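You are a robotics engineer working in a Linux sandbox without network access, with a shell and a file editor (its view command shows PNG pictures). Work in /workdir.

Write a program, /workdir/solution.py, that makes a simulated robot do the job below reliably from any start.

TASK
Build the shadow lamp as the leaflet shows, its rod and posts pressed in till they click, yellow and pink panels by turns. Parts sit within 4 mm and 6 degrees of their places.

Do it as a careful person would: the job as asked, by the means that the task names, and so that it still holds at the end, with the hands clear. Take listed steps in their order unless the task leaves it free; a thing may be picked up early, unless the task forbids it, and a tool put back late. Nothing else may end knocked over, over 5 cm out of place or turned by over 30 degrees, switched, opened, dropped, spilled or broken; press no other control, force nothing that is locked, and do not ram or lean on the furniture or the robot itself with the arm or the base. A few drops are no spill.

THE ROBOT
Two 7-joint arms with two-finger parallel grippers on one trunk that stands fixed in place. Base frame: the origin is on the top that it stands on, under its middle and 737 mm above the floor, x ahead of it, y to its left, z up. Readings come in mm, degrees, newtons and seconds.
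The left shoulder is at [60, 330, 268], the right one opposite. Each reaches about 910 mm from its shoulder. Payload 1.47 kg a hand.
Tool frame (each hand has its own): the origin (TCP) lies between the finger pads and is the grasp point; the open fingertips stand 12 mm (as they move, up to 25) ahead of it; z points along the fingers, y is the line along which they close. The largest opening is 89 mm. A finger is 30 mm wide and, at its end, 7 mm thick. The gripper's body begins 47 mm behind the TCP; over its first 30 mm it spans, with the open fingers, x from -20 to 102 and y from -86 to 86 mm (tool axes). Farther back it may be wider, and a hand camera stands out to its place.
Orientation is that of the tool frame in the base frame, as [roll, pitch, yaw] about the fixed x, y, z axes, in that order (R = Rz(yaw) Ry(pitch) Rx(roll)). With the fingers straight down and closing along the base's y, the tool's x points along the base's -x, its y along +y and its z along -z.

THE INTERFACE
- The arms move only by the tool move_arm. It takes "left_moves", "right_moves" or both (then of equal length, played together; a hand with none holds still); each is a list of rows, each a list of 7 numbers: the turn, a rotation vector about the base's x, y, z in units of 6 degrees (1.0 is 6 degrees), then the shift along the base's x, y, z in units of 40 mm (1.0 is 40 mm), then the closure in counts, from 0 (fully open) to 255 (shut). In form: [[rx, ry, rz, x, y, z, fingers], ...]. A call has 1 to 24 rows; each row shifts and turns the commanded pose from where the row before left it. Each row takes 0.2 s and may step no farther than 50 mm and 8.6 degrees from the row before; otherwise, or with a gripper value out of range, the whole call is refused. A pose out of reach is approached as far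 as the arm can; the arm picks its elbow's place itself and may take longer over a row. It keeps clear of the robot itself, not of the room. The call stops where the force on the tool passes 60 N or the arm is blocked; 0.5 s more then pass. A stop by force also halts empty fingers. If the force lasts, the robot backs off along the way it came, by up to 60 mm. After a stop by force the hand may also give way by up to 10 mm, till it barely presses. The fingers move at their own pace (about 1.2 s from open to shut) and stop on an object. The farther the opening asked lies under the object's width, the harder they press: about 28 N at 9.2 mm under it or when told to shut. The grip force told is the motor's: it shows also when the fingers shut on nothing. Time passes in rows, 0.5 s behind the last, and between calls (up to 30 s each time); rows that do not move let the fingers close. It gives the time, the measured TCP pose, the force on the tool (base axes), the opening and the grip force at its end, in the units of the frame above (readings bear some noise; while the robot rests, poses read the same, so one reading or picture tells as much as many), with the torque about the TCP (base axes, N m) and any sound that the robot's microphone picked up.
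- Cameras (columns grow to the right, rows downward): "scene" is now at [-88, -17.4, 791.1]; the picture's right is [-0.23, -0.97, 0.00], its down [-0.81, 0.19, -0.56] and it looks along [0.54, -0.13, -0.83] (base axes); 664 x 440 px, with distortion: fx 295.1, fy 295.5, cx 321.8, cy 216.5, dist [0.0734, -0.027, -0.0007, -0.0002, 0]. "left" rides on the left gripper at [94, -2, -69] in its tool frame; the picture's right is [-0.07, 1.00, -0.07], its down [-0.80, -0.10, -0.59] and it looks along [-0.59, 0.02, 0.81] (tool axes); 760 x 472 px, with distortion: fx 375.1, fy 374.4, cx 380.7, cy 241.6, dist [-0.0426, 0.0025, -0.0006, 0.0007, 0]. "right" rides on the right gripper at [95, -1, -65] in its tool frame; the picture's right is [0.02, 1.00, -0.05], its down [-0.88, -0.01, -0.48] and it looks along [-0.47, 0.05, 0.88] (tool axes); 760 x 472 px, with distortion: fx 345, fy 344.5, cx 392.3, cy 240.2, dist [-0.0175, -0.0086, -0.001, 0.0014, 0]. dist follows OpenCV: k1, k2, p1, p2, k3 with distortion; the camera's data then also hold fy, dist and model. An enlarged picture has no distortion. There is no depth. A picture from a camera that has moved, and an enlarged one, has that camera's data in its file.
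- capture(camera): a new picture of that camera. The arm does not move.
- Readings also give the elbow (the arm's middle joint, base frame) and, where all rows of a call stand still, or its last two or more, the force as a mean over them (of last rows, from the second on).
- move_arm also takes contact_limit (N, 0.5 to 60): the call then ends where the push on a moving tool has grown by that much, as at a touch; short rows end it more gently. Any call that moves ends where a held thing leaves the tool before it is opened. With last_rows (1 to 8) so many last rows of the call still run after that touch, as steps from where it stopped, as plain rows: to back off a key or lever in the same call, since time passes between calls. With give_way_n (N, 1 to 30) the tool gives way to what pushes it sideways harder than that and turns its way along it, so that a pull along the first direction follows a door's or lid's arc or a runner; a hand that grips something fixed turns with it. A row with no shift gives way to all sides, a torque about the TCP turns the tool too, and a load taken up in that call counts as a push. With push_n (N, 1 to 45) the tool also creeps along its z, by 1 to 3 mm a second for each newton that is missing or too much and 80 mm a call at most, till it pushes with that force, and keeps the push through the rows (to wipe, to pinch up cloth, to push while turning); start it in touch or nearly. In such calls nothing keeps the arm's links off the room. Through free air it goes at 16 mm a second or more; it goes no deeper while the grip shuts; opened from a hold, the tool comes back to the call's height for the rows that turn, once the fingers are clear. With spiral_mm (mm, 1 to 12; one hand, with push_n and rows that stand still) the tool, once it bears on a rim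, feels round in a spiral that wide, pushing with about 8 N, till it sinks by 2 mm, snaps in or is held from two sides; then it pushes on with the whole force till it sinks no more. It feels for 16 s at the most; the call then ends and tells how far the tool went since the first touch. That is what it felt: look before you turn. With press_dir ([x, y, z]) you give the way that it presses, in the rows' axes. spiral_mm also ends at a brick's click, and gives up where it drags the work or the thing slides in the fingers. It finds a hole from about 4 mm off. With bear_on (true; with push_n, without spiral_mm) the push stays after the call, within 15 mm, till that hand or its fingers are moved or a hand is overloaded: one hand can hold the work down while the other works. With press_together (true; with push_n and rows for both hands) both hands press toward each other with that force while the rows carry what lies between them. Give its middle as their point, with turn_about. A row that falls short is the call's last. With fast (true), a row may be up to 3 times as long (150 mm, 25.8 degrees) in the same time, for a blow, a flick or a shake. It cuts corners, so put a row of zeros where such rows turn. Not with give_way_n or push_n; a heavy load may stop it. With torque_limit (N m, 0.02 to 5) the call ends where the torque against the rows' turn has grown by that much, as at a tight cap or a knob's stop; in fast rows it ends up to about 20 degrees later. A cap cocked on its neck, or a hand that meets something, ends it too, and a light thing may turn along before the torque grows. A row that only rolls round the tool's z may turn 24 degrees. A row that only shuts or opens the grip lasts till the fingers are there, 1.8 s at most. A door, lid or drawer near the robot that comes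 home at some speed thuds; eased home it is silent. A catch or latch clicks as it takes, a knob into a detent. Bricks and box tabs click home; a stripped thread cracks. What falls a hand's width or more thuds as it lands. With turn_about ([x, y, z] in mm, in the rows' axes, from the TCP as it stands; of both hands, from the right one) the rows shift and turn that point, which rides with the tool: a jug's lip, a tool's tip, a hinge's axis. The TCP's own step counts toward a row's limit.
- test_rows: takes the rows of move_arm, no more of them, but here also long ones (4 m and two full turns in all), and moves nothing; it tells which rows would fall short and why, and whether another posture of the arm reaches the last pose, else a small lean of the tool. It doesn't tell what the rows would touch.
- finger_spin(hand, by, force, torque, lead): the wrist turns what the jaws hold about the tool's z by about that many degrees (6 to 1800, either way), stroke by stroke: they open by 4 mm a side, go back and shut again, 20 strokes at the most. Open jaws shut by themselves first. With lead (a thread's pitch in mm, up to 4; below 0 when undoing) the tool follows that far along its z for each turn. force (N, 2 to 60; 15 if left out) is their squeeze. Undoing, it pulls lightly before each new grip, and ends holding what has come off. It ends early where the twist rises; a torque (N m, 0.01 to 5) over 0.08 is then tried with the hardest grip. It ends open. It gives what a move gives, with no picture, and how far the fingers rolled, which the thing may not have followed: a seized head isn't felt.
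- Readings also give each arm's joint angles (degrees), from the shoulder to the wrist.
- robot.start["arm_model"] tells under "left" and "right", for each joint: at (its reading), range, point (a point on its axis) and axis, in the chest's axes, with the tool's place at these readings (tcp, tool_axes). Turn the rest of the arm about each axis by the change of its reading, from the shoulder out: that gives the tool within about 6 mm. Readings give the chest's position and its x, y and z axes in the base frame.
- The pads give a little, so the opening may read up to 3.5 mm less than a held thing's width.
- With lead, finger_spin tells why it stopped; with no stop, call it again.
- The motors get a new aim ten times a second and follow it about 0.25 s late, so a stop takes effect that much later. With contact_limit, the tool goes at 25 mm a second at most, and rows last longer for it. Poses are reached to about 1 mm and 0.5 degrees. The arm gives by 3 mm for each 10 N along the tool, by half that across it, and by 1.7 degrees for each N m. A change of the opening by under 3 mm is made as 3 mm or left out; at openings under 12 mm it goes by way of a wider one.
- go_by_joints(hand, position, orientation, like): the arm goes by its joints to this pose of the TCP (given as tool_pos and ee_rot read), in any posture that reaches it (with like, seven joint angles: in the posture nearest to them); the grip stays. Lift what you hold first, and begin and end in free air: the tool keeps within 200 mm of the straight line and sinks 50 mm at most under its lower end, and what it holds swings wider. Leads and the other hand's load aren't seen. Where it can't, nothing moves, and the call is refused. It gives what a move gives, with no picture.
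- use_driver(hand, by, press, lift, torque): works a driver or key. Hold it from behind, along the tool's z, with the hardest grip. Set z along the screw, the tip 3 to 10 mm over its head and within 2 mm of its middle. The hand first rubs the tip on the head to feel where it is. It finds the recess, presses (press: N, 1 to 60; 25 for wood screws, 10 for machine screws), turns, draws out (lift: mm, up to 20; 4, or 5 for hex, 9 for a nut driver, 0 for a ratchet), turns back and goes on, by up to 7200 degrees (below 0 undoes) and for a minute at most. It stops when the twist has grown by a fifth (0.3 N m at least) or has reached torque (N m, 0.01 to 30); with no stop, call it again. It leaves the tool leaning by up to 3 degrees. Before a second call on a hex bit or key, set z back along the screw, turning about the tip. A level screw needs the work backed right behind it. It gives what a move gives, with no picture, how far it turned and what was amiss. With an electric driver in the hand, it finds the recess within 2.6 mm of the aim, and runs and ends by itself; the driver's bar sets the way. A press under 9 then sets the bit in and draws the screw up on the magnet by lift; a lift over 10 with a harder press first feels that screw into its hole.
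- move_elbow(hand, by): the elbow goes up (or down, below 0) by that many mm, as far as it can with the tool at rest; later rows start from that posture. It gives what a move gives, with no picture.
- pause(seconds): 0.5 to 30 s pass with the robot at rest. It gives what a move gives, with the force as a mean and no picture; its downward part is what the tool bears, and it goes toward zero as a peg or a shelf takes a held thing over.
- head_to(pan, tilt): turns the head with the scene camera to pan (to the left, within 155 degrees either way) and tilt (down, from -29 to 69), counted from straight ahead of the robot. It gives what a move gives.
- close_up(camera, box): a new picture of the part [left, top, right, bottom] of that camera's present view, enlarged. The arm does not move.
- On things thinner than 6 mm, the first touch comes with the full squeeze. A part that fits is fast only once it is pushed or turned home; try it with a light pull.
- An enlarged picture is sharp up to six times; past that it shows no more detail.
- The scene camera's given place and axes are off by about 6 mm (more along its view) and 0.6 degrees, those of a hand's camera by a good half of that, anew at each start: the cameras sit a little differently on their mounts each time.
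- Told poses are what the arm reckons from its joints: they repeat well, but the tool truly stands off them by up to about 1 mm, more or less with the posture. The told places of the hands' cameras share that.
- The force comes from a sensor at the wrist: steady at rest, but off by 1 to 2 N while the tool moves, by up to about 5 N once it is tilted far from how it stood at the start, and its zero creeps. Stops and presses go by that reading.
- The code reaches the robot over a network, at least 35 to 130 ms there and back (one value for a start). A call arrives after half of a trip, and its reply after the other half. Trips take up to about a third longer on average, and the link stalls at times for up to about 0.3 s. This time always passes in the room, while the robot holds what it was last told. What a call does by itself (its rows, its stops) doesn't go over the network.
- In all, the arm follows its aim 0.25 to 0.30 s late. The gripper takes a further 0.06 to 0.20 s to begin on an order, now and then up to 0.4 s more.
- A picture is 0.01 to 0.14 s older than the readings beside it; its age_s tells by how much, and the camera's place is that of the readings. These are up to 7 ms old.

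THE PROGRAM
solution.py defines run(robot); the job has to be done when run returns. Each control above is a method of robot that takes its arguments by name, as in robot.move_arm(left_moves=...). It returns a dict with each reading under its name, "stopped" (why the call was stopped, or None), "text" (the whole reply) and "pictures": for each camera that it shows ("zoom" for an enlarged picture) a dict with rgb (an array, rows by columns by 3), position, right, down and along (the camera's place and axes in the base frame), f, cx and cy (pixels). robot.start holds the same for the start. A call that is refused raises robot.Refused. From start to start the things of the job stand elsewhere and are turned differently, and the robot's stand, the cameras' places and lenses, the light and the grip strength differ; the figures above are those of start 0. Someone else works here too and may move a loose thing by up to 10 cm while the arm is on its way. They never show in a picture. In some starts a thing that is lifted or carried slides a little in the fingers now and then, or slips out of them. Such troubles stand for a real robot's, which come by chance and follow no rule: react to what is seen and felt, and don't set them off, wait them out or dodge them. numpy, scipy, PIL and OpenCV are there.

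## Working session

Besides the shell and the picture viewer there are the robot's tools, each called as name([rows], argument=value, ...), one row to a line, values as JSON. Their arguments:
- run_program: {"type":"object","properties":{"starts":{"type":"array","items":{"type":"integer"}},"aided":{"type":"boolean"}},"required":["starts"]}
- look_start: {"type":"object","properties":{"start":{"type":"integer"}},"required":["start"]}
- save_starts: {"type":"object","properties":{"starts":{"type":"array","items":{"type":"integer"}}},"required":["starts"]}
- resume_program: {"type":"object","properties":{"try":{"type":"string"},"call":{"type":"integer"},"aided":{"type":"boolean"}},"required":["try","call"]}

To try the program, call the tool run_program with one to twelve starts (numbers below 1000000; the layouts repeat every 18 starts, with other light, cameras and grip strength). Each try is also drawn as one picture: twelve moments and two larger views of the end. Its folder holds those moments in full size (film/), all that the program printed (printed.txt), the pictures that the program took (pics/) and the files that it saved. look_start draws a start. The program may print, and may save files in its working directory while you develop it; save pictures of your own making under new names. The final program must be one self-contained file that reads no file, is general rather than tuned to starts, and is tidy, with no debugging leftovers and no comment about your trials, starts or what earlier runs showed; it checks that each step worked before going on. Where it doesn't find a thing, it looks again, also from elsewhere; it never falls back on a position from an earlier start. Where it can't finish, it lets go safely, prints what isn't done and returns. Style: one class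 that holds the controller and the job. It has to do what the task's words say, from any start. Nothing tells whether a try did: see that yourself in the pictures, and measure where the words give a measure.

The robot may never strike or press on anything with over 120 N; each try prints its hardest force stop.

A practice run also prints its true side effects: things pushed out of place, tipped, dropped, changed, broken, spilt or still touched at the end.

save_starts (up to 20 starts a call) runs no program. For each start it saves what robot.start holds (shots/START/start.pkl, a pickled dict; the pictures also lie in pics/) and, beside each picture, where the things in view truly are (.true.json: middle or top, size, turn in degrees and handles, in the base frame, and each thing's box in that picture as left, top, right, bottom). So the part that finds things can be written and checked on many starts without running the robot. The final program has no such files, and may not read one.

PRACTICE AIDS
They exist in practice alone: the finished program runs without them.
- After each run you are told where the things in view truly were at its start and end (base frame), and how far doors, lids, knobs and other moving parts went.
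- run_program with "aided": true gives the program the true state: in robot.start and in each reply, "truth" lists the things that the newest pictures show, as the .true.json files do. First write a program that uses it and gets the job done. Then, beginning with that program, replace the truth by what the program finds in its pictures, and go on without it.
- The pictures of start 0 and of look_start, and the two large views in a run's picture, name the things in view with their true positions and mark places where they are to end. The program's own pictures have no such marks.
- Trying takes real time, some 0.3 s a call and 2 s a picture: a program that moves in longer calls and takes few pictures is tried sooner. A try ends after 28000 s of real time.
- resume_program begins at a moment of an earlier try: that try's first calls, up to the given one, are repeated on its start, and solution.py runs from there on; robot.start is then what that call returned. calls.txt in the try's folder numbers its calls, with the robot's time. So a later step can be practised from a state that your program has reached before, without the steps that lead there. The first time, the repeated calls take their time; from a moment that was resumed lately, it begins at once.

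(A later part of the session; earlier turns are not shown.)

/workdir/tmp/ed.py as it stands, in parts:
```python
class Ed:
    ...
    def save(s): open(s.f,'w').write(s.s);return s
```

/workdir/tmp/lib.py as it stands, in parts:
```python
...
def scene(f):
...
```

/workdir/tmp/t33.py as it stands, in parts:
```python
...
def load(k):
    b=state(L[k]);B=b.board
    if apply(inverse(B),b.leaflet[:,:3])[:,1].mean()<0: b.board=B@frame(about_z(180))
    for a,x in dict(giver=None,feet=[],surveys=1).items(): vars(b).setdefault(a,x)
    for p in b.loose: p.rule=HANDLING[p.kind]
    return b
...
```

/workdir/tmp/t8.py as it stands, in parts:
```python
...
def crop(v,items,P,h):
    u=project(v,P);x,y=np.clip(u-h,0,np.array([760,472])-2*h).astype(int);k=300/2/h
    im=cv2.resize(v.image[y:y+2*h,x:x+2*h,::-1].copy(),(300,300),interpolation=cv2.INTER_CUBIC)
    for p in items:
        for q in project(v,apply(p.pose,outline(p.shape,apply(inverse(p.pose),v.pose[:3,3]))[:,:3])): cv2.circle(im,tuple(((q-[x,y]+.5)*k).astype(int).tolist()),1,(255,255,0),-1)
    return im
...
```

run_program(starts=[66,67,68,69,70,71,72,73,74,75,76,77], aided=false)

```text
start 66: the program ran to its end; ended at 986 s after 735 calls; force stops 0; side effects: none; picture: runs/033_start66/film.png
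truly, at the start (base frame, mm): white light ring middle [532.0, -64.0, 9.0], turned 5.0 degrees; shadow drum middle [558.0, 56.0, 45.0], turned 163.0 degrees; yellow lamp panel middle [656.0, 271.0, 70.0], turned -122.0 degrees; pink lamp panel middle [531.0, 234.0, 70.0], turned -129.0 degrees; yellow lamp panel middle [603.0, 176.0, 70.0], turned -129.0 degrees; pink lamp panel middle [600.0, 303.0, 70.0], turned -130.0 degrees; yellow lamp panel middle [537.0, 357.0, 70.0], turned -139.0 degrees; pink lamp panel middle [459.0, 293.0, 70.0], turned -129.0 degrees; lamp roof middle [221.0, -69.0, 31.0], turned -62.0 degrees; brass pivot rod middle [372.0, -50.0, 62.0], turned 105.0 degrees; bamboo post middle [338.0, -238.0, 80.0], turned -29.0 degrees; bamboo post middle [365.0, -156.0, 80.0], turned 114.0 degrees; bamboo post middle [407.0, -130.0, 80.0], turned 77.0 degrees; bamboo post middle [299.0, -199.0, 80.0], turned 108.0 degrees; bamboo post middle [338.0, -124.0, 80.0], turned -33.0 degrees; bamboo post middle [364.0, -95.0, 80.0], turned 107.0 degrees
truly, at the end (base frame, mm): white light ring middle [406.0, 96.0, 37.0], turned 23.0 degrees; shadow drum middle [407.0, 97.0, 104.0], turned 163.0 degrees; yellow lamp panel middle [456.0, 58.0, 81.0], turned -129.0 degrees; pink lamp panel middle [358.0, 135.0, 81.0], turned -129.0 degrees; yellow lamp panel middle [348.0, 74.0, 81.0], turned 111.0 degrees; pink lamp panel middle [396.0, 35.0, 81.0], turned 171.0 degrees; yellow lamp panel middle [417.0, 158.0, 81.0], turned 171.0 degrees; pink lamp panel middle [465.0, 119.0, 81.0], turned 111.0 degrees; lamp roof middle [407.0, 97.0, 181.0], turned -69.0 degrees; bamboo post middle [361.0, 41.0, 91.0], turned 1.0 degrees; bamboo post middle [452.0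, 152.0, 91.0], turned 142.0 degrees; bamboo post middle [381.0, 164.0, 91.0], turned 104.0 degrees; bamboo post middle [478.0, 85.0, 91.0], turned 153.0 degrees; bamboo post middle [432.0, 29.0, 91.0], turned -4.0 degrees; bamboo post middle [335.0, 108.0, 91.0], turned 121.0 degrees; leaflet middle [198.0, 237.0, 126.0], turned 51.0 degrees
The lamp is built.

start 67: the program ran to its end; ended at 794 s after 629 calls; force stops 0; side effects: none; picture: runs/033_start67/film.png
truly, at the start (base frame, mm): white light ring middle [768.0, -309.0, 18.0], turned -73.0 degrees; shadow drum middle [583.0, -268.0, 49.0], turned 62.0 degrees; yellow lamp panel middle [781.0, -265.0, 74.0], turned 175.0 degrees; pink lamp panel middle [718.0, -232.0, 74.0], turned 167.0 degrees; yellow lamp panel middle [708.0, -137.0, 74.0], turned 169.0 degrees; pink lamp panel middle [797.0, -137.0, 74.0], turned 164.0 degrees; yellow lamp panel middle [771.0, -39.0, 74.0], turned -161.0 degrees; pink lamp panel middle [695.0, -39.0, 74.0], turned 177.0 degrees; lamp roof middle [263.0, -103.0, 35.0], turned 47.0 degrees; brass pivot rod middle [391.0, -199.0, 66.0], turned 48.0 degrees; bamboo post middle [229.0, -265.0, 84.0], turned 43.0 degrees; bamboo post middle [286.0, -288.0, 84.0], turned -103.0 degrees; bamboo post middle [348.0, -273.0, 84.0], turned -6.0 degrees; bamboo post middle [215.0, -205.0, 84.0], turned -179.0 degrees; bamboo post middle [246.0, -244.0, 84.0], turned 87.0 degrees; bamboo post middle [344.0, -231.0, 84.0], turned -81.0 degrees
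truly, at the end (base frame, mm): white light ring middle [507.0, -142.0, 41.0], turned 17.0 degrees; shadow drum middle [507.0, -141.0, 108.0], turned 78.0 degrees; yellow lamp panel middle [451.0, -110.0, 85.0], turned -119.0 degrees; pink lamp panel middle [506.0, -78.0, 85.0], turned -179.0 degrees; yellow lamp panel middle [507.0, -202.0, 85.0], turned -179.0 degrees; pink lamp panel middle [453.0, -173.0, 85.0], turned 121.0 degrees; yellow lamp panel middle [561.0, -109.0, 85.0], turned 121.0 degrees; pink lamp panel middle [562.0, -171.0, 85.0], turned -119.0 degrees; lamp roof middle [507.0, -141.0, 186.0], turned 1.0 degrees; brass pivot rod middle [506.0, -141.0, 78.0], turned 49.0 degrees; bamboo post middle [471.0, -205.0, 96.0], turned 74.0 degrees; bamboo post middle [544.0, -203.0, 96.0], turned -87.0 degrees; bamboo post middle [469.0, -79.0, 96.0], turned 10.0 degrees; bamboo post middle [433.0, -142.0, 96.0], turned -163.0 degrees; bamboo post middle [579.0, -140.0, 96.0], turned 58.0 degrees; bamboo post middle [541.0, -77.0, 96.0], turned -79.0 degrees
The lamp is built.

start 68: the program ran to its end; ended at 817 s after 650 calls; force stops 0; side effects: none; picture: runs/033_start68/film.png
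truly, at the start (base frame, mm): white light ring middle [439.0, -166.0, 19.0], turned -114.0 degrees; shadow drum middle [556.0, 14.0, 53.0], turned 20.0 degrees; yellow lamp panel middle [440.0, 256.0, 79.0], turned -117.0 degrees; pink lamp panel middle [505.0, 191.0, 79.0], turned -133.0 degrees; yellow lamp panel middle [640.0, 186.0, 79.0], turned -111.0 degrees; pink lamp panel middle [511.0, 329.0, 79.0], turned -128.0 degrees; yellow lamp panel middle [567.0, 259.0, 79.0], turned -113.0 degrees; pink lamp panel middle [589.0, 116.0, 79.0], turned -140.0 degrees; lamp roof middle [182.0, -187.0, 37.0], turned -94.0 degrees; brass pivot rod middle [328.0, -122.0, 71.0], turned -96.0 degrees; bamboo post middle [287.0, -337.0, 90.0], turned 127.0 degrees; bamboo post middle [361.0, -263.0, 90.0], turned 130.0 degrees; bamboo post middle [382.0, -249.0, 90.0], turned 162.0 degrees; bamboo post middle [256.0, -281.0, 90.0], turned -86.0 degrees; bamboo post middle [295.0, -210.0, 90.0], turned -125.0 degrees; bamboo post middle [359.0, -166.0, 90.0], turned -37.0 degrees
truly, at the end (base frame, mm): white light ring middle [389.0, 25.0, 43.0], turned -95.0 degrees; shadow drum middle [389.0, 24.0, 116.0], turned 19.0 degrees; yellow lamp panel middle [442.0, -20.0, 91.0], turned -130.0 degrees; pink lamp panel middle [452.0, 49.0, 91.0], turned 110.0 degrees; yellow lamp panel middle [325.0, 2.0, 91.0], turned 110.0 degrees; pink lamp panel middle [377.0, -44.0, 91.0], turned 170.0 degrees; yellow lamp panel middle [401.0, 91.0, 91.0], turned 170.0 degrees; pink lamp panel middle [338.0, 69.0, 91.0], turned -130.0 degrees; lamp roof middle [389.0, 25.0, 199.0], turned -70.0 degrees; brass pivot rod middle [389.0, 25.0, 83.0], turned -66.0 degrees; bamboo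 post middle [466.0, 11.0, 102.0], turned 156.0 degrees; bamboo post middle [312.0, 39.0, 102.0], turned 174.0 degrees; bamboo post middle [362.0, 98.0, 102.0], turned -153.0 degrees; bamboo post middle [439.0, 84.0, 102.0], turned -41.0 degrees; bamboo post middle [339.0, -35.0, 102.0], turned -110.0 degrees; bamboo post middle [415.0, -49.0, 102.0], turned -23.0 degrees
The lamp is built.

start 69: the program ran to its end; ended at 795 s after 632 calls; force stops 0; side effects: none; picture: runs/033_start69/film.png
truly, at the start (base frame, mm): white light ring middle [473.0, -116.0, 19.0], turned -105.0 degrees; shadow drum middle [552.0, -11.0, 51.0], turned -162.0 degrees; yellow lamp panel middle [511.0, 155.0, 76.0], turned -129.0 degrees; pink lamp panel middle [520.0, 298.0, 76.0], turned 56.0 degrees; yellow lamp panel middle [638.0, 153.0, 76.0], turned -119.0 degrees; pink lamp panel middle [458.0, 240.0, 76.0], turned -144.0 degrees; yellow lamp panel middle [585.0, 229.0, 76.0], turned -138.0 degrees; pink lamp panel middle [599.0, 59.0, 76.0], turned -146.0 degrees; lamp roof middle [143.0, -150.0, 36.0], turned -29.0 degrees; brass pivot rod middle [338.0, -94.0, 68.0], turned 170.0 degrees; bamboo post middle [245.0, -314.0, 87.0], turned 166.0 degrees; bamboo post middle [288.0, -234.0, 87.0], turned -97.0 degrees; bamboo post middle [327.0, -214.0, 87.0], turned -102.0 degrees; bamboo post middle [233.0, -245.0, 87.0], turned -7.0 degrees; bamboo post middle [258.0, -187.0, 87.0], turned 88.0 degrees; bamboo post middle [308.0, -161.0, 87.0], turned -13.0 degrees
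truly, at the end (base frame, mm): white light ring middle [381.0, 30.0, 42.0], turned -100.0 degrees; shadow drum middle [381.0, 30.0, 111.0], turned -159.0 degrees; yellow lamp panel middle [425.0, -17.0, 88.0], turned -138.0 degrees; pink lamp panel middle [361.0, -31.0, 88.0], turned -17.0 degrees; yellow lamp panel middle [318.0, 16.0, 88.0], turned 102.0 degrees; pink lamp panel middle [444.0, 43.0, 88.0], turned 103.0 degrees; yellow lamp panel middle [401.0, 91.0, 88.0], turned 162.0 degrees; pink lamp panel middle [338.0, 78.0, 88.0], turned -137.0 degrees; lamp roof middle [382.0, 29.0, 191.0], turned -18.0 degrees; brass pivot rod middle [381.0, 30.0, 80.0], turned -178.0 degrees; bamboo post middle [365.0, 102.0, 98.0], turned -151.0 degrees; bamboo post middle [310.0, 52.0, 98.0], turned -73.0 degrees; bamboo post middle [436.0, 80.0, 98.0], turned -88.0 degrees; bamboo post middle [452.0, 7.0, 98.0], turned 24.0 degrees; bamboo post middle [397.0, -43.0, 98.0], turned 117.0 degrees; bamboo post middle [326.0, -20.0, 98.0], turned -13.0 degrees
The lamp is built.

start 70: the program ran to its end; ended at 926 s after 669 calls; force stops 0; side effects: none; picture: runs/033_start70/film.png
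truly, at the start (base frame, mm): white light ring middle [655.0, 60.0, 18.0], turned 6.0 degrees; shadow drum middle [553.0, 1.0, 50.0], turned -2.0 degrees; yellow lamp panel middle [611.0, 143.0, 76.0], turned -133.0 degrees; pink lamp panel middle [506.0, 242.0, 76.0], turned -135.0 degrees; yellow lamp panel middle [570.0, 165.0, 76.0], turned -129.0 degrees; pink lamp panel middle [608.0, 260.0, 76.0], turned 46.0 degrees; yellow lamp panel middle [568.0, 310.0, 76.0], turned 47.0 degrees; pink lamp panel middle [699.0, 213.0, 76.0], turned -147.0 degrees; lamp roof middle [201.0, -66.0, 35.0], turned -17.0 degrees; brass pivot rod middle [374.0, -96.0, 67.0], turned -128.0 degrees; bamboo post middle [290.0, -267.0, 86.0], turned 116.0 degrees; bamboo post middle [371.0, -210.0, 86.0], turned -28.0 degrees; bamboo post middle [398.0, -177.0, 86.0], turned 14.0 degrees; bamboo post middle [252.0, -250.0, 86.0], turned 151.0 degrees; bamboo post middle [306.0, -162.0, 86.0], turned 133.0 degrees; bamboo post middle [363.0, -118.0, 86.0], turned -161.0 degrees
truly, at the end (base frame, mm): white light ring middle [417.0, 57.0, 41.0], turned 12.0 degrees; shadow drum middle [417.0, 58.0, 111.0], turned 13.0 degrees; yellow lamp panel middle [370.0, 102.0, 87.0], turned -133.0 degrees; pink lamp panel middle [464.0, 13.0, 87.0], turned -134.0 degrees; yellow lamp panel middle [479.0, 76.0, 87.0], turned 107.0 degrees; pink lamp panel middle [432.0, 120.0, 87.0], turned -14.0 degrees; yellow lamp panel middle [403.0, -6.0, 87.0], turned -13.0 degrees; pink lamp panel middle [355.0, 39.0, 87.0], turned 107.0 degrees; lamp roof middle [417.0, 57.0, 191.0], turned 47.0 degrees; brass pivot rod middle [417.0, 57.0, 79.0], turned -121.0 degrees; bamboo post middle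 [396.0, 129.0, 98.0], turned 176.0 degrees; bamboo post middle [490.0, 40.0, 98.0], turned 14.0 degrees; bamboo post middle [344.0, 75.0, 98.0], turned 45.0 degrees; bamboo post middle [366.0, 3.0, 98.0], turned 167.0 degrees; bamboo post middle [438.0, -14.0, 98.0], turned 134.0 degrees; bamboo post middle [468.0, 112.0, 98.0], turned -146.0 degrees
The lamp is built.

start 71: the program ran to its end; ended at 987 s after 762 calls; force stops 0; side effects: none; picture: runs/033_start71/film.png
truly, at the start (base frame, mm): white light ring middle [684.0, -316.0, 14.0], turned -64.0 degrees; shadow drum middle [619.0, -262.0, 47.0], turned -154.0 degrees; yellow lamp panel middle [834.0, -240.0, 73.0], turned -2.0 degrees; pink lamp panel middle [729.0, -121.0, 73.0], turned 173.0 degrees; yellow lamp panel middle [837.0, -57.0, 73.0], turned -176.0 degrees; pink lamp panel middle [823.0, -155.0, 73.0], turned 167.0 degrees; yellow lamp panel middle [736.0, -237.0, 73.0], turned 178.0 degrees; pink lamp panel middle [755.0, -27.0, 73.0], turned 4.0 degrees; lamp roof middle [280.0, -65.0, 32.0], turned 57.0 degrees; brass pivot rod middle [397.0, -183.0, 65.0], turned 60.0 degrees; bamboo post middle [242.0, -276.0, 84.0], turned -83.0 degrees; bamboo post middle [272.0, -259.0, 84.0], turned -85.0 degrees; bamboo post middle [330.0, -273.0, 84.0], turned 57.0 degrees; bamboo post middle [226.0, -208.0, 84.0], turned -136.0 degrees; bamboo post middle [290.0, -210.0, 84.0], turned 124.0 degrees; bamboo post middle [372.0, -208.0, 84.0], turned -137.0 degrees
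truly, at the end (base frame, mm): white light ring middle [543.0, -124.0, 38.0], turned -28.0 degrees; shadow drum middle [544.0, -124.0, 109.0], turned -126.0 degrees; yellow lamp panel middle [487.0, -88.0, 85.0], turned 58.0 degrees; pink lamp panel middle [546.0, -57.0, 85.0], turned 178.0 degrees; yellow lamp panel middle [600.0, -94.0, 85.0], turned 118.0 degrees; pink lamp panel middle [485.0, -155.0, 85.0], turned 118.0 degrees; yellow lamp panel middle [540.0, -188.0, 85.0], turned 178.0 degrees; pink lamp panel middle [600.0, -158.0, 85.0], turned 58.0 degrees; lamp roof middle [544.0, -123.0, 191.0], turned 58.0 degrees; brass pivot rod middle [543.0, -124.0, 77.0], turned 44.0 degrees; bamboo post middle [584.0, -59.0, 96.0], turned -39.0 degrees; bamboo post middle [503.0, -189.0, 96.0], turned -97.0 degrees; bamboo post middle [507.0, -56.0, 96.0], turned 72.0 degrees; bamboo post middle [467.0, -121.0, 96.0], turned -121.0 degrees; bamboo post middle [580.0, -191.0, 96.0], turned 111.0 degrees; bamboo post middle [620.0, -126.0, 96.0], turned -138.0 degrees
The lamp is built.

start 72: the program ran to its end; ended at 822 s after 667 calls; force stops 0; side effects: none; picture: runs/033_start72/film.png
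truly, at the start (base frame, mm): white light ring middle [448.0, -225.0, 14.0], turned 96.0 degrees; shadow drum middle [547.0, -206.0, 46.0], turned 70.0 degrees; yellow lamp panel middle [672.0, -26.0, 71.0], turned -172.0 degrees; pink lamp panel middle [673.0, 36.0, 71.0], turned 180.0 degrees; yellow lamp panel middle [786.0, -111.0, 71.0], turned -165.0 degrees; pink lamp panel middle [763.0, 39.0, 71.0], turned -175.0 degrees; yellow lamp panel middle [688.0, -115.0, 71.0], turned 1.0 degrees; pink lamp panel middle [776.0, -32.0, 71.0], turned 7.0 degrees; lamp roof middle [238.0, -66.0, 31.0], turned 112.0 degrees; brass pivot rod middle [373.0, -126.0, 63.0], turned 97.0 degrees; bamboo post middle [193.0, -246.0, 81.0], turned 77.0 degrees; bamboo post middle [270.0, -229.0, 81.0], turned 36.0 degrees; bamboo post middle [317.0, -240.0, 81.0], turned 126.0 degrees; bamboo post middle [183.0, -186.0, 81.0], turned 152.0 degrees; bamboo post middle [284.0, -177.0, 81.0], turned 93.0 degrees; bamboo post middle [314.0, -179.0, 81.0], turned -37.0 degrees
truly, at the end (base frame, mm): white light ring middle [492.0, -55.0, 37.0], turned 110.0 degrees; shadow drum middle [492.0, -55.0, 106.0], turned 86.0 degrees; yellow lamp panel middle [433.0, -29.0, 82.0], turned -114.0 degrees; pink lamp panel middle [485.0, 8.0, 82.0], turned -174.0 degrees; yellow lamp panel middle [542.0, -17.0, 82.0], turned 126.0 degrees; pink lamp panel middle [441.0, -94.0, 82.0], turned 127.0 degrees; yellow lamp panel middle [498.0, -119.0, 82.0], turned 7.0 degrees; pink lamp panel middle [548.0, -80.0, 82.0], turned 67.0 degrees; lamp roof middle [492.0, -56.0, 185.0], turned 127.0 degrees; brass pivot rod middle [492.0, -55.0, 74.0], turned 110.0 degrees; bamboo post middle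 [418.0, -64.0, 93.0], turned 77.0 degrees; bamboo post middle [521.0, 12.0, 93.0], turned 66.0 degrees; bamboo post middle [448.0, 4.0, 93.0], turned 141.0 degrees; bamboo post middle [462.0, -123.0, 93.0], turned -178.0 degrees; bamboo post middle [536.0, -115.0, 93.0], turned 78.0 degrees; bamboo post middle [565.0, -47.0, 93.0], turned -36.0 degrees
The lamp is built.

start 73: the program ran to its end; ended at 887 s after 688 calls; force stops 0; side effects: none; picture: runs/033_start73/film.png
truly, at the start (base frame, mm): white light ring middle [470.0, -126.0, 17.0], turned -130.0 degrees; shadow drum middle [572.0, -11.0, 49.0], turned 70.0 degrees; yellow lamp panel middle [524.0, 185.0, 74.0], turned -126.0 degrees; pink lamp panel middle [453.0, 238.0, 74.0], turned -129.0 degrees; yellow lamp panel middle [514.0, 317.0, 74.0], turned -120.0 degrees; pink lamp panel middle [673.0, 207.0, 74.0], turned -126.0 degrees; yellow lamp panel middle [601.0, 226.0, 74.0], turned -133.0 degrees; pink lamp panel middle [621.0, 95.0, 74.0], turned -133.0 degrees; lamp roof middle [193.0, -205.0, 34.0], turned 138.0 degrees; brass pivot rod middle [357.0, -113.0, 66.0], turned -7.0 degrees; bamboo post middle [323.0, -310.0, 85.0], turned 87.0 degrees; bamboo post middle [352.0, -250.0, 85.0], turned 24.0 degrees; bamboo post middle [393.0, -212.0, 85.0], turned -120.0 degrees; bamboo post middle [292.0, -237.0, 85.0], turned -20.0 degrees; bamboo post middle [329.0, -216.0, 85.0], turned 176.0 degrees; bamboo post middle [347.0, -153.0, 85.0], turned 92.0 degrees
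truly, at the end (base frame, mm): shadow drum middle [411.0, 29.0, 109.0], turned 66.0 degrees; yellow lamp panel middle [363.0, 72.0, 86.0], turned -132.0 degrees; pink lamp panel middle [424.0, 92.0, 86.0], turned 168.0 degrees; yellow lamp panel middle [472.0, 48.0, 86.0], turned 108.0 degrees; pink lamp panel middle [350.0, 8.0, 86.0], turned 108.0 degrees; yellow lamp panel middle [398.0, -34.0, 86.0], turned 168.0 degrees; pink lamp panel middle [459.0, -14.0, 86.0], turned -132.0 degrees; lamp roof middle [411.0, 28.0, 188.0], turned 168.0 degrees; brass pivot rod middle [411.0, 29.0, 78.0], turned 22.0 degrees; bamboo post middle [484.0, 14.0, 96.0], turned 142.0 degrees; bamboo post middle [339.0, 45.0, 96.0], turned 65.0 degrees; bamboo post middle [388.0, 100.0, 96.0], turned -96.0 degrees; bamboo post middle [434.0, -41.0, 96.0], turned 21.0 degrees; bamboo post middle [361.0, -26.0, 96.0], turned -159.0 degrees; bamboo post middle [461.0, 84.0, 96.0], turned 119.0 degrees; leaflet middle [241.0, 274.0, 128.0], turned 53.0 degrees
The lamp is built.

start 74: the program ran to its end; ended at 887 s after 723 calls; force stops 0; side effects: none; picture: runs/033_start74/film.png
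truly, at the start (base frame, mm): white light ring middle [486.0, -297.0, 14.0], turned 109.0 degrees; shadow drum middle [608.0, -259.0, 46.0], turned 18.0 degrees; yellow lamp panel middle [699.0, -28.0, 71.0], turned -178.0 degrees; pink lamp panel middle [702.0, -124.0, 71.0], turned -178.0 degrees; yellow lamp panel middle [706.0, -219.0, 71.0], turned -178.0 degrees; pink lamp panel middle [783.0, -36.0, 71.0], turned -174.0 degrees; yellow lamp panel middle [790.0, -99.0, 71.0], turned -161.0 degrees; pink lamp panel middle [787.0, -236.0, 71.0], turned -170.0 degrees; lamp roof middle [244.0, -107.0, 31.0], turned -108.0 degrees; brass pivot rod middle [368.0, -175.0, 63.0], turned -121.0 degrees; bamboo post middle [223.0, -292.0, 82.0], turned -21.0 degrees; bamboo post middle [250.0, -291.0, 82.0], turned 77.0 degrees; bamboo post middle [330.0, -254.0, 82.0], turned -139.0 degrees; bamboo post middle [216.0, -206.0, 82.0], turned -122.0 degrees; bamboo post middle [247.0, -219.0, 82.0], turned -178.0 degrees; bamboo post middle [354.0, -203.0, 82.0], turned -13.0 degrees
truly, at the end (base frame, mm): white light ring middle [511.0, -122.0, 37.0], turned 125.0 degrees; shadow drum middle [511.0, -122.0, 106.0], turned 49.0 degrees; yellow lamp panel middle [565.0, -87.0, 83.0], turned 122.0 degrees; pink lamp panel middle [509.0, -57.0, 83.0], turned -178.0 degrees; yellow lamp panel middle [513.0, -186.0, 83.0], turned -178.0 degrees; pink lamp panel middle [456.0, -156.0, 83.0], turned 122.0 degrees; yellow lamp panel middle [453.0, -92.0, 83.0], turned -118.0 degrees; pink lamp panel middle [568.0, -152.0, 83.0], turned -118.0 degrees; lamp roof middle [511.0, -121.0, 186.0], turned -118.0 degrees; bamboo post middle [476.0, -188.0, 94.0], turned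 21.0 degrees; bamboo post middle [585.0, -119.0, 94.0], turned 90.0 degrees; bamboo post middle [551.0, -185.0, 94.0], turned -140.0 degrees; bamboo post middle [436.0, -125.0, 94.0], turned -108.0 degrees; bamboo post middle [545.0, -56.0, 94.0], turned -178.0 degrees; bamboo post middle [471.0, -59.0, 94.0], turned -13.0 degrees
The lamp is built.

start 75: the program ran to its end; ended at 1023 s after 781 calls; force stops 0; side effects: none; picture: runs/033_start75/film.png
truly, at the start (base frame, mm): white light ring middle [397.0, -316.0, 20.0], turned 150.0 degrees; shadow drum middle [534.0, -320.0, 52.0], turned -63.0 degrees; yellow lamp panel middle [705.0, -75.0, 77.0], turned 178.0 degrees; pink lamp panel middle [700.0, -147.0, 77.0], turned -180.0 degrees; yellow lamp panel middle [699.0, -251.0, 77.0], turned -9.0 degrees; pink lamp panel middle [796.0, -98.0, 77.0], turned 166.0 degrees; yellow lamp panel middle [802.0, -153.0, 77.0], turned 177.0 degrees; pink lamp panel middle [798.0, -240.0, 77.0], turned 163.0 degrees; lamp roof middle [263.0, -130.0, 37.0], turned -7.0 degrees; brass pivot rod middle [407.0, -205.0, 69.0], turned 38.0 degrees; bamboo post middle [182.0, -284.0, 87.0], turned 103.0 degrees; bamboo post middle [243.0, -279.0, 87.0], turned 98.0 degrees; bamboo post middle [329.0, -268.0, 87.0], turned -43.0 degrees; bamboo post middle [227.0, -233.0, 87.0], turned -173.0 degrees; bamboo post middle [286.0, -228.0, 87.0], turned 15.0 degrees; bamboo post middle [309.0, -250.0, 87.0], turned 18.0 degrees
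truly, at the end (base frame, mm): white light ring middle [511.0, -151.0, 43.0], turned 132.0 degrees; shadow drum middle [511.0, -152.0, 111.0], turned -49.0 degrees; yellow lamp panel middle [565.0, -186.0, 88.0], turned -122.0 degrees; pink lamp panel middle [509.0, -214.0, 88.0], turned 177.0 degrees; yellow lamp panel middle [514.0, -88.0, 88.0], turned -2.0 degrees; pink lamp panel middle [567.0, -123.0, 88.0], turned 117.0 degrees; yellow lamp panel middle [454.0, -181.0, 88.0], turned 118.0 degrees; pink lamp panel middle [457.0, -118.0, 88.0], turned -123.0 degrees; lamp roof middle [511.0, -151.0, 191.0], turned -2.0 degrees; brass pivot rod middle [511.0, -152.0, 80.0], turned 57.0 degrees; bamboo post middle [545.0, -217.0, 99.0], turned 103.0 degrees; bamboo post middle [471.0, -214.0, 99.0], turned 128.0 degrees; bamboo post middle [585.0, -155.0, 99.0], turned -13.0 degrees; bamboo post middle [437.0, -148.0, 99.0], turned -153.0 degrees; bamboo post middle [477.0, -86.0, 99.0], turned 13.0 degrees; bamboo post middle [551.0, -89.0, 99.0], turned 63.0 degrees
The lamp is built.

start 76: the program ran to its end; ended at 872 s after 702 calls; force stops 0; side effects: none; picture: runs/033_start76/film.png
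truly, at the start (base frame, mm): white light ring middle [664.0, 375.0, 14.0], turned 127.0 degrees; shadow drum middle [640.0, 172.0, 45.0], turned -16.0 degrees; yellow lamp panel middle [377.0, 378.0, 70.0], turned -89.0 degrees; pink lamp panel middle [482.0, 386.0, 70.0], turned -101.0 degrees; yellow lamp panel middle [518.0, 467.0, 70.0], turned 96.0 degrees; pink lamp panel middle [602.0, 366.0, 70.0], turned 78.0 degrees; yellow lamp panel middle [388.0, 482.0, 70.0], turned -92.0 degrees; pink lamp panel middle [612.0, 439.0, 70.0], turned -88.0 degrees; lamp roof middle [422.0, -62.0, 31.0], turned -28.0 degrees; brass pivot rod middle [498.0, 43.0, 62.0], turned 11.0 degrees; bamboo post middle [607.0, -100.0, 80.0], turned 91.0 degrees; bamboo post middle [575.0, -57.0, 80.0], turned 24.0 degrees; bamboo post middle [581.0, -10.0, 80.0], turned 58.0 degrees; bamboo post middle [519.0, -129.0, 80.0], turned -86.0 degrees; bamboo post middle [543.0, -40.0, 80.0], turned 130.0 degrees; bamboo post middle [539.0, -13.0, 80.0], turned -159.0 degrees
truly, at the end (base frame, mm): white light ring middle [471.0, 187.0, 37.0], turned 163.0 degrees; shadow drum middle [471.0, 187.0, 104.0], turned -14.0 degrees; yellow lamp panel middle [505.0, 240.0, 81.0], turned -33.0 degrees; pink lamp panel middle [442.0, 243.0, 81.0], turned -153.0 degrees; yellow lamp panel middle [408.0, 192.0, 81.0], turned 87.0 degrees; pink lamp panel middle [533.0, 184.0, 81.0], turned 87.0 degrees; yellow lamp panel middle [498.0, 131.0, 81.0], turned -153.0 degrees; pink lamp panel middle [436.0, 135.0, 81.0], turned 147.0 degrees; lamp roof middle [471.0, 188.0, 182.0], turned -33.0 degrees; brass pivot rod middle [471.0, 188.0, 73.0], turned 20.0 degrees; bamboo post middle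 [467.0, 115.0, 92.0], turned 108.0 degrees; bamboo post middle [474.0, 260.0, 92.0], turned 54.0 degrees; bamboo post middle [535.0, 220.0, 92.0], turned 44.0 degrees; bamboo post middle [531.0, 148.0, 92.0], turned -74.0 degrees; bamboo post middle [410.0, 227.0, 92.0], turned 161.0 degrees; bamboo post middle [406.0, 155.0, 92.0], turned -142.0 degrees
The lamp is built.

start 77: the program ran to its end; ended at 1018 s after 743 calls; force stops 0; side effects: none; picture: runs/033_start77/film.png
truly, at the start (base frame, mm): white light ring middle [568.0, 3.0, 18.0], turned 18.0 degrees; shadow drum middle [601.0, 228.0, 50.0], turned 81.0 degrees; yellow lamp panel middle [428.0, 350.0, 76.0], turned -95.0 degrees; pink lamp panel middle [583.0, 331.0, 76.0], turned 74.0 degrees; yellow lamp panel middle [514.0, 338.0, 76.0], turned 73.0 degrees; pink lamp panel middle [496.0, 450.0, 76.0], turned 81.0 degrees; yellow lamp panel middle [410.0, 477.0, 76.0], turned 67.0 degrees; pink lamp panel middle [635.0, 432.0, 76.0], turned -88.0 degrees; lamp roof middle [411.0, -144.0, 36.0], turned 51.0 degrees; brass pivot rod middle [509.0, 43.0, 68.0], turned 20.0 degrees; bamboo post middle [599.0, -144.0, 86.0], turned -26.0 degrees; bamboo post middle [603.0, -79.0, 86.0], turned -94.0 degrees; bamboo post middle [597.0, -58.0, 86.0], turned -135.0 degrees; bamboo post middle [519.0, -132.0, 86.0], turned 114.0 degrees; bamboo post middle [540.0, -105.0, 86.0], turned 108.0 degrees; bamboo post middle [542.0, -30.0, 86.0], turned 92.0 degrees
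truly, at the end (base frame, mm): white light ring middle [472.0, 162.0, 41.0], turned 71.0 degrees; shadow drum middle [472.0, 161.0, 111.0], turned 80.0 degrees; yellow lamp panel middle [408.0, 168.0, 87.0], turned -96.0 degrees; pink lamp panel middle [433.0, 107.0, 87.0], turned -36.0 degrees; yellow lamp panel middle [510.0, 214.0, 87.0], turned -37.0 degrees; pink lamp panel middle [446.0, 221.0, 87.0], turned 24.0 degrees; yellow lamp panel middle [497.0, 102.0, 87.0], turned 24.0 degrees; pink lamp panel middle [534.0, 153.0, 87.0], turned -96.0 degrees; lamp roof middle [472.0, 161.0, 191.0], turned 84.0 degrees; brass pivot rod middle [472.0, 161.0, 79.0], turned 19.0 degrees; bamboo post middle [464.0, 87.0, 98.0], turned -9.0 degrees; bamboo post middle [480.0, 236.0, 98.0], turned -64.0 degrees; bamboo post middle [540.0, 191.0, 98.0], turned 151.0 degrees; bamboo post middle [412.0, 206.0, 98.0], turned 144.0 degrees; bamboo post middle [403.0, 131.0, 98.0], turned 152.0 degrees; bamboo post middle [532.0, 117.0, 98.0], turned 105.0 degrees
The lamp is built.
```

```bash
cd /workdir && cp solution.py bak/solution_033.py && ls runs/033_start66 | head -20 && ls runs/033_start66/film | head -30 && cat tmp/stat.py | head -40; ls runs | grep -E "start(10|28|46|64|82|100|118|136|154)$"
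```

```text
calls.txt
film
film.png
pics
printed.txt
solution.py
00_0s.png
01_28s.png
02_68s.png
03_105s.png
04_176s.png
05_246s.png
06_309s.png
07_427s.png
08_587s.png
09_722s.png
10_845s.png
11_986s.png
import sys,re,glob,numpy as np,collections
np.set_printoptions(suppress=True,precision=2,linewidth=200)
D=collections.defaultdict(list);X=[]
for f in sorted(glob.glob(f'runs/{sys.argv[1]}_start*/log.txt')):
    cur='';hands=0;retr=[]
    for l in open(f):
        if 'PLAN' in l: cur=re.search('(rod|ring|drum|post|panel|roof)',l)[1];hands=0
        m=re.search(r'fit (\w+) (\w* ?)sup (\S+) n (\d+) strain (\S+) d \[(.*?)\]( est-true \[(.*?)\])?',l)
        if m:
            e=np.array(m[8].split(),float) if m[8] else np.zeros(3);d=np.array(m[6].split(),float)
            D[m[1],cur].append([float(m[3]),int(m[4]),np.linalg.norm(d[3:]),np.abs(e).max()])
            if np.abs(e).max()>2.8 and cur!='drum' and m[1]!='sight_built': X.append(f[9:-8]+l.rstrip()[:150])
            if m[1]=='hand':
                hands+=1
                if hands>1: retr.append(l.split()[0]+cur)
    print(f[9:-8],'retries',*retr,'| slid',open(f).read().count('SLID'),'drops',open(f).read().count('left the tool'))
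if len(sys.argv)>2:
  for k,v in sorted(D.items()): v=np.array(v);print(*k,len(v),'sup',v[:,0].min(),np.median(v[:,0]).round(2),'n',v[:,1].min(),'d',v[:,2].max().round(1),'e',v[:,3].max())
print(*X,sep='\n')
025_start10
025_start64
```

View /workdir/runs/033_start71/film.png

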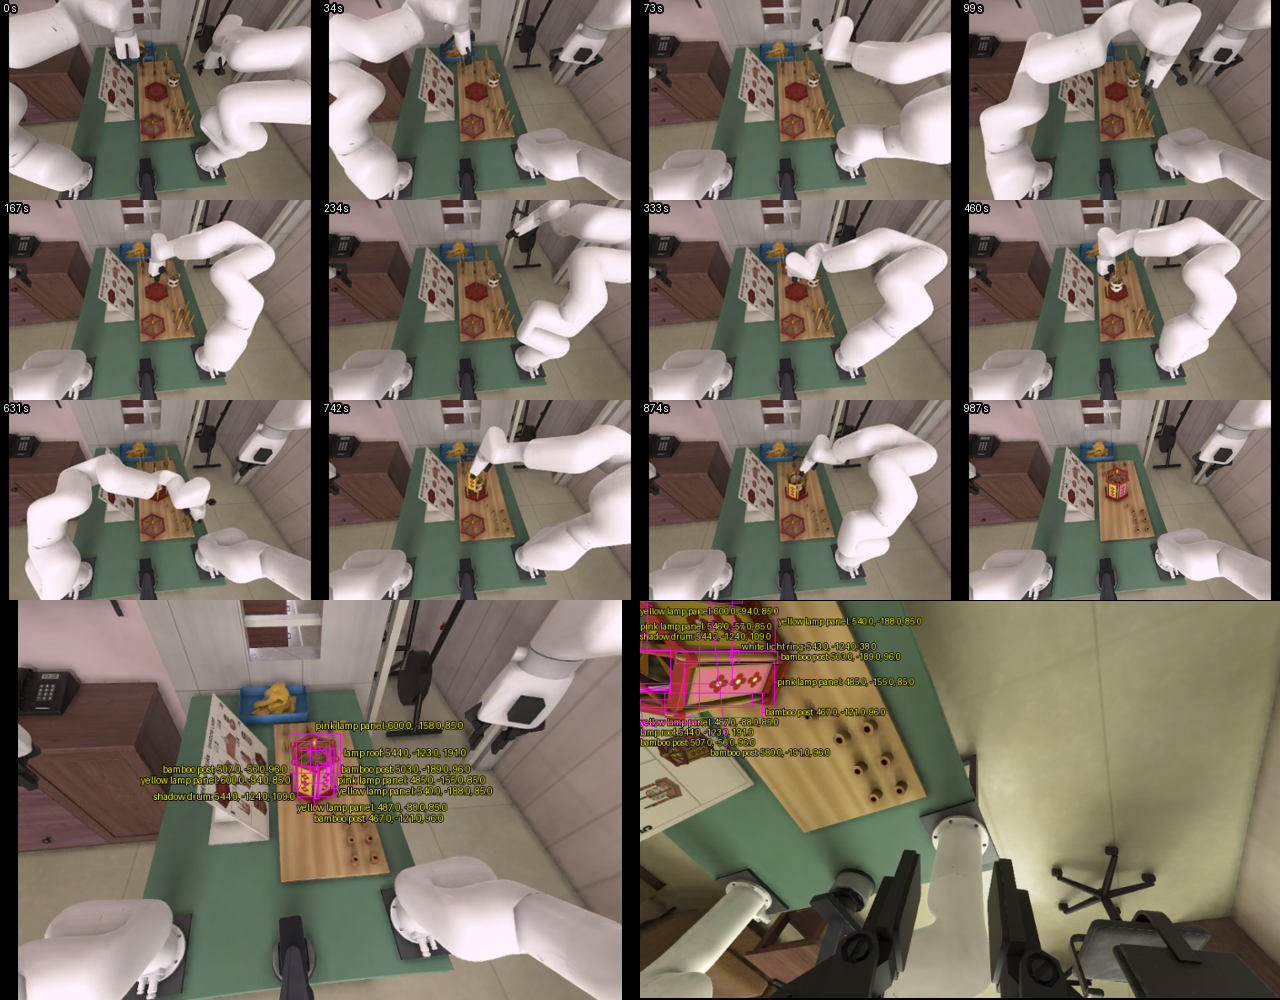

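```bash
cd /workdir && sed -n '100,104p' runs/033_start71/calls.txt | cut -c1-400; for d in runs/033_start*; do echo "$d clicks $(grep -ciE 'click|snap' $d/calls.txt) left $(grep -ci 'left the tool' $d/calls.txt) thud $(grep -ci thud $d/calls.txt)"; done; cat runs/025_start10/printed.txt | tail -3; cat runs/025_start64/printed.txt | tail -3; ls shots
```

```text
100 166.0 s move_arm
101 167.1 s move_arm
102 168.1 s move_arm
103 169.2 s move_arm
104 170.3 s move_arm
runs/033_start66 clicks 0 left 0 thud 0
runs/033_start67 clicks 0 left 0 thud 0
runs/033_start68 clicks 0 left 0 thud 0
runs/033_start69 clicks 0 left 0 thud 0
runs/033_start70 clicks 0 left 0 thud 0
runs/033_start71 clicks 0 left 0 thud 0
runs/033_start72 clicks 0 left 0 thud 0
runs/033_start73 clicks 0 left 0 thud 0
runs/033_start74 clicks 0 left 0 thud 0
runs/033_start75 clicks 0 left 0 thud 0
runs/033_start76 clicks 0 left 0 thud 0
runs/033_start77 clicks 0 left 0 thud 0
Not done: 1 x rod, 1 x ring, 1 x drum, 6 x post, 3 x yellow panel, 3 x pink panel, 1 x roof (there is no place to look from).
built 0 fails 5 real 630
Not done: 1 x ring, 1 x drum, 6 x post, 3 x yellow panel, 3 x pink panel, 1 x roof (no hand can get at it).
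built 1 fails 9 real 1207
0
1
10
100
11
12
13
136
14
15
16
17
18
19
2
20
21
22
23
24
25
26
27
28
29
3
30
31
32
33
34
35
4
5
6
64
7
8
82
9
```

View /workdir/runs/025_start64/film.png

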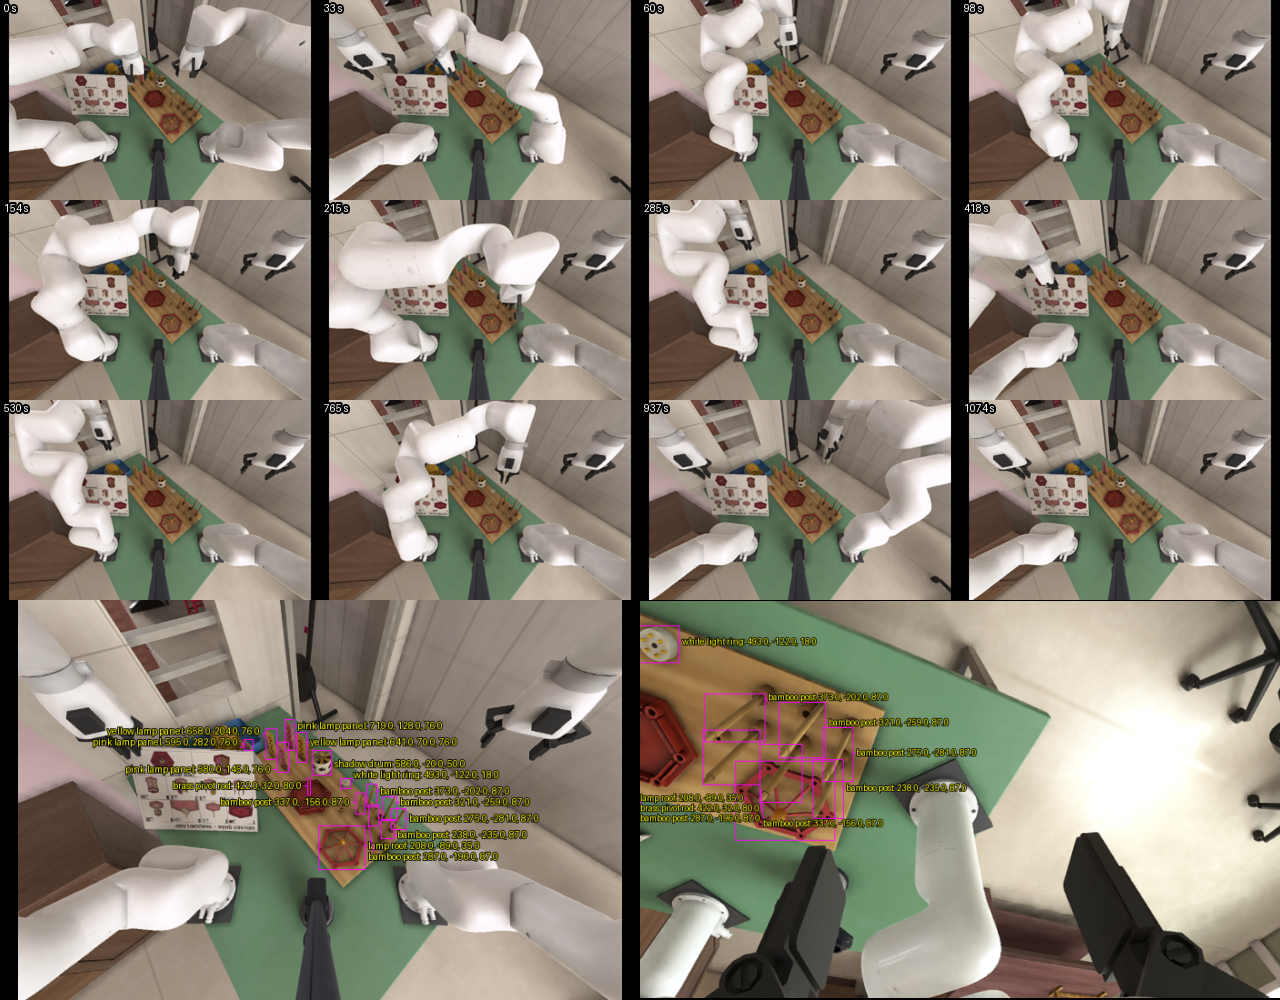

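```bash
cd /workdir && for s in 10 28 64 82 100 136; do echo "== $s"; python - <<EOF
import json,glob
seen={}
for f in sorted(glob.glob('shots/$s/pics/*.true.json')):
    d=json.load(open(f))
    things=d if isinstance(d,list) else d.get('things',d)
    for t in things:
        p=t.get('middle') or t.get('top')
        seen[(t['name'],tuple(round(v) for v in p))]=t
print('; '.join(f"{n.split()[0] if 'panel' in n else n.split()[-1]} {p} {[round(v) for v in t.get('size',[])] if ('leaflet' in n or ('panel' in n and p[2]<60)) else ''}" for (n,p),t in seen.items() if 'post' not in n))
EOF
done
python - <<EOF
from PIL import Image
import glob
ims=[]
for s in (10,28,64,82,100,136):
    im=Image.open(glob.glob(f'/workdir/shots/{s}/pics/*scene.png')[0]); w,h=im.size
    ims.append(im.crop((int(w*.12),int(h*.2),int(w*.72),int(h*.8))).resize((600,400),Image.LANCZOS))
S=Image.new('RGB',(1800,800))
for i,im in enumerate(ims): S.paste(im,(i%3*600,i//3*400))
S.save('/workdir/tmp/a.png')
EOF
```

```text
== 10
== 28
== 64
== 82
== 100
== 136Traceback (most recent call last):
  File "<stdin>", line 8, in <module>
TypeError: 'NoneType' object is not iterable
Traceback (most recent call last):
  File "<stdin>", line 8, in <module>
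TypeError: 'NoneType' object is not iterable
Traceback (most recent call last):
  File "<stdin>", line 8, in <module>
TypeError: 'NoneType' object is not iterable
Traceback (most recent call last):
  File "<stdin>", line 8, in <module>
TypeError: 'NoneType' object is not iterable
Traceback (most recent call last):
  File "<stdin>", line 8, in <module>
TypeError: 'NoneType' object is not iterable
Traceback (most recent call last):
  File "<stdin>", line 8, in <module>
TypeError: 'NoneType' object is not iterable
```

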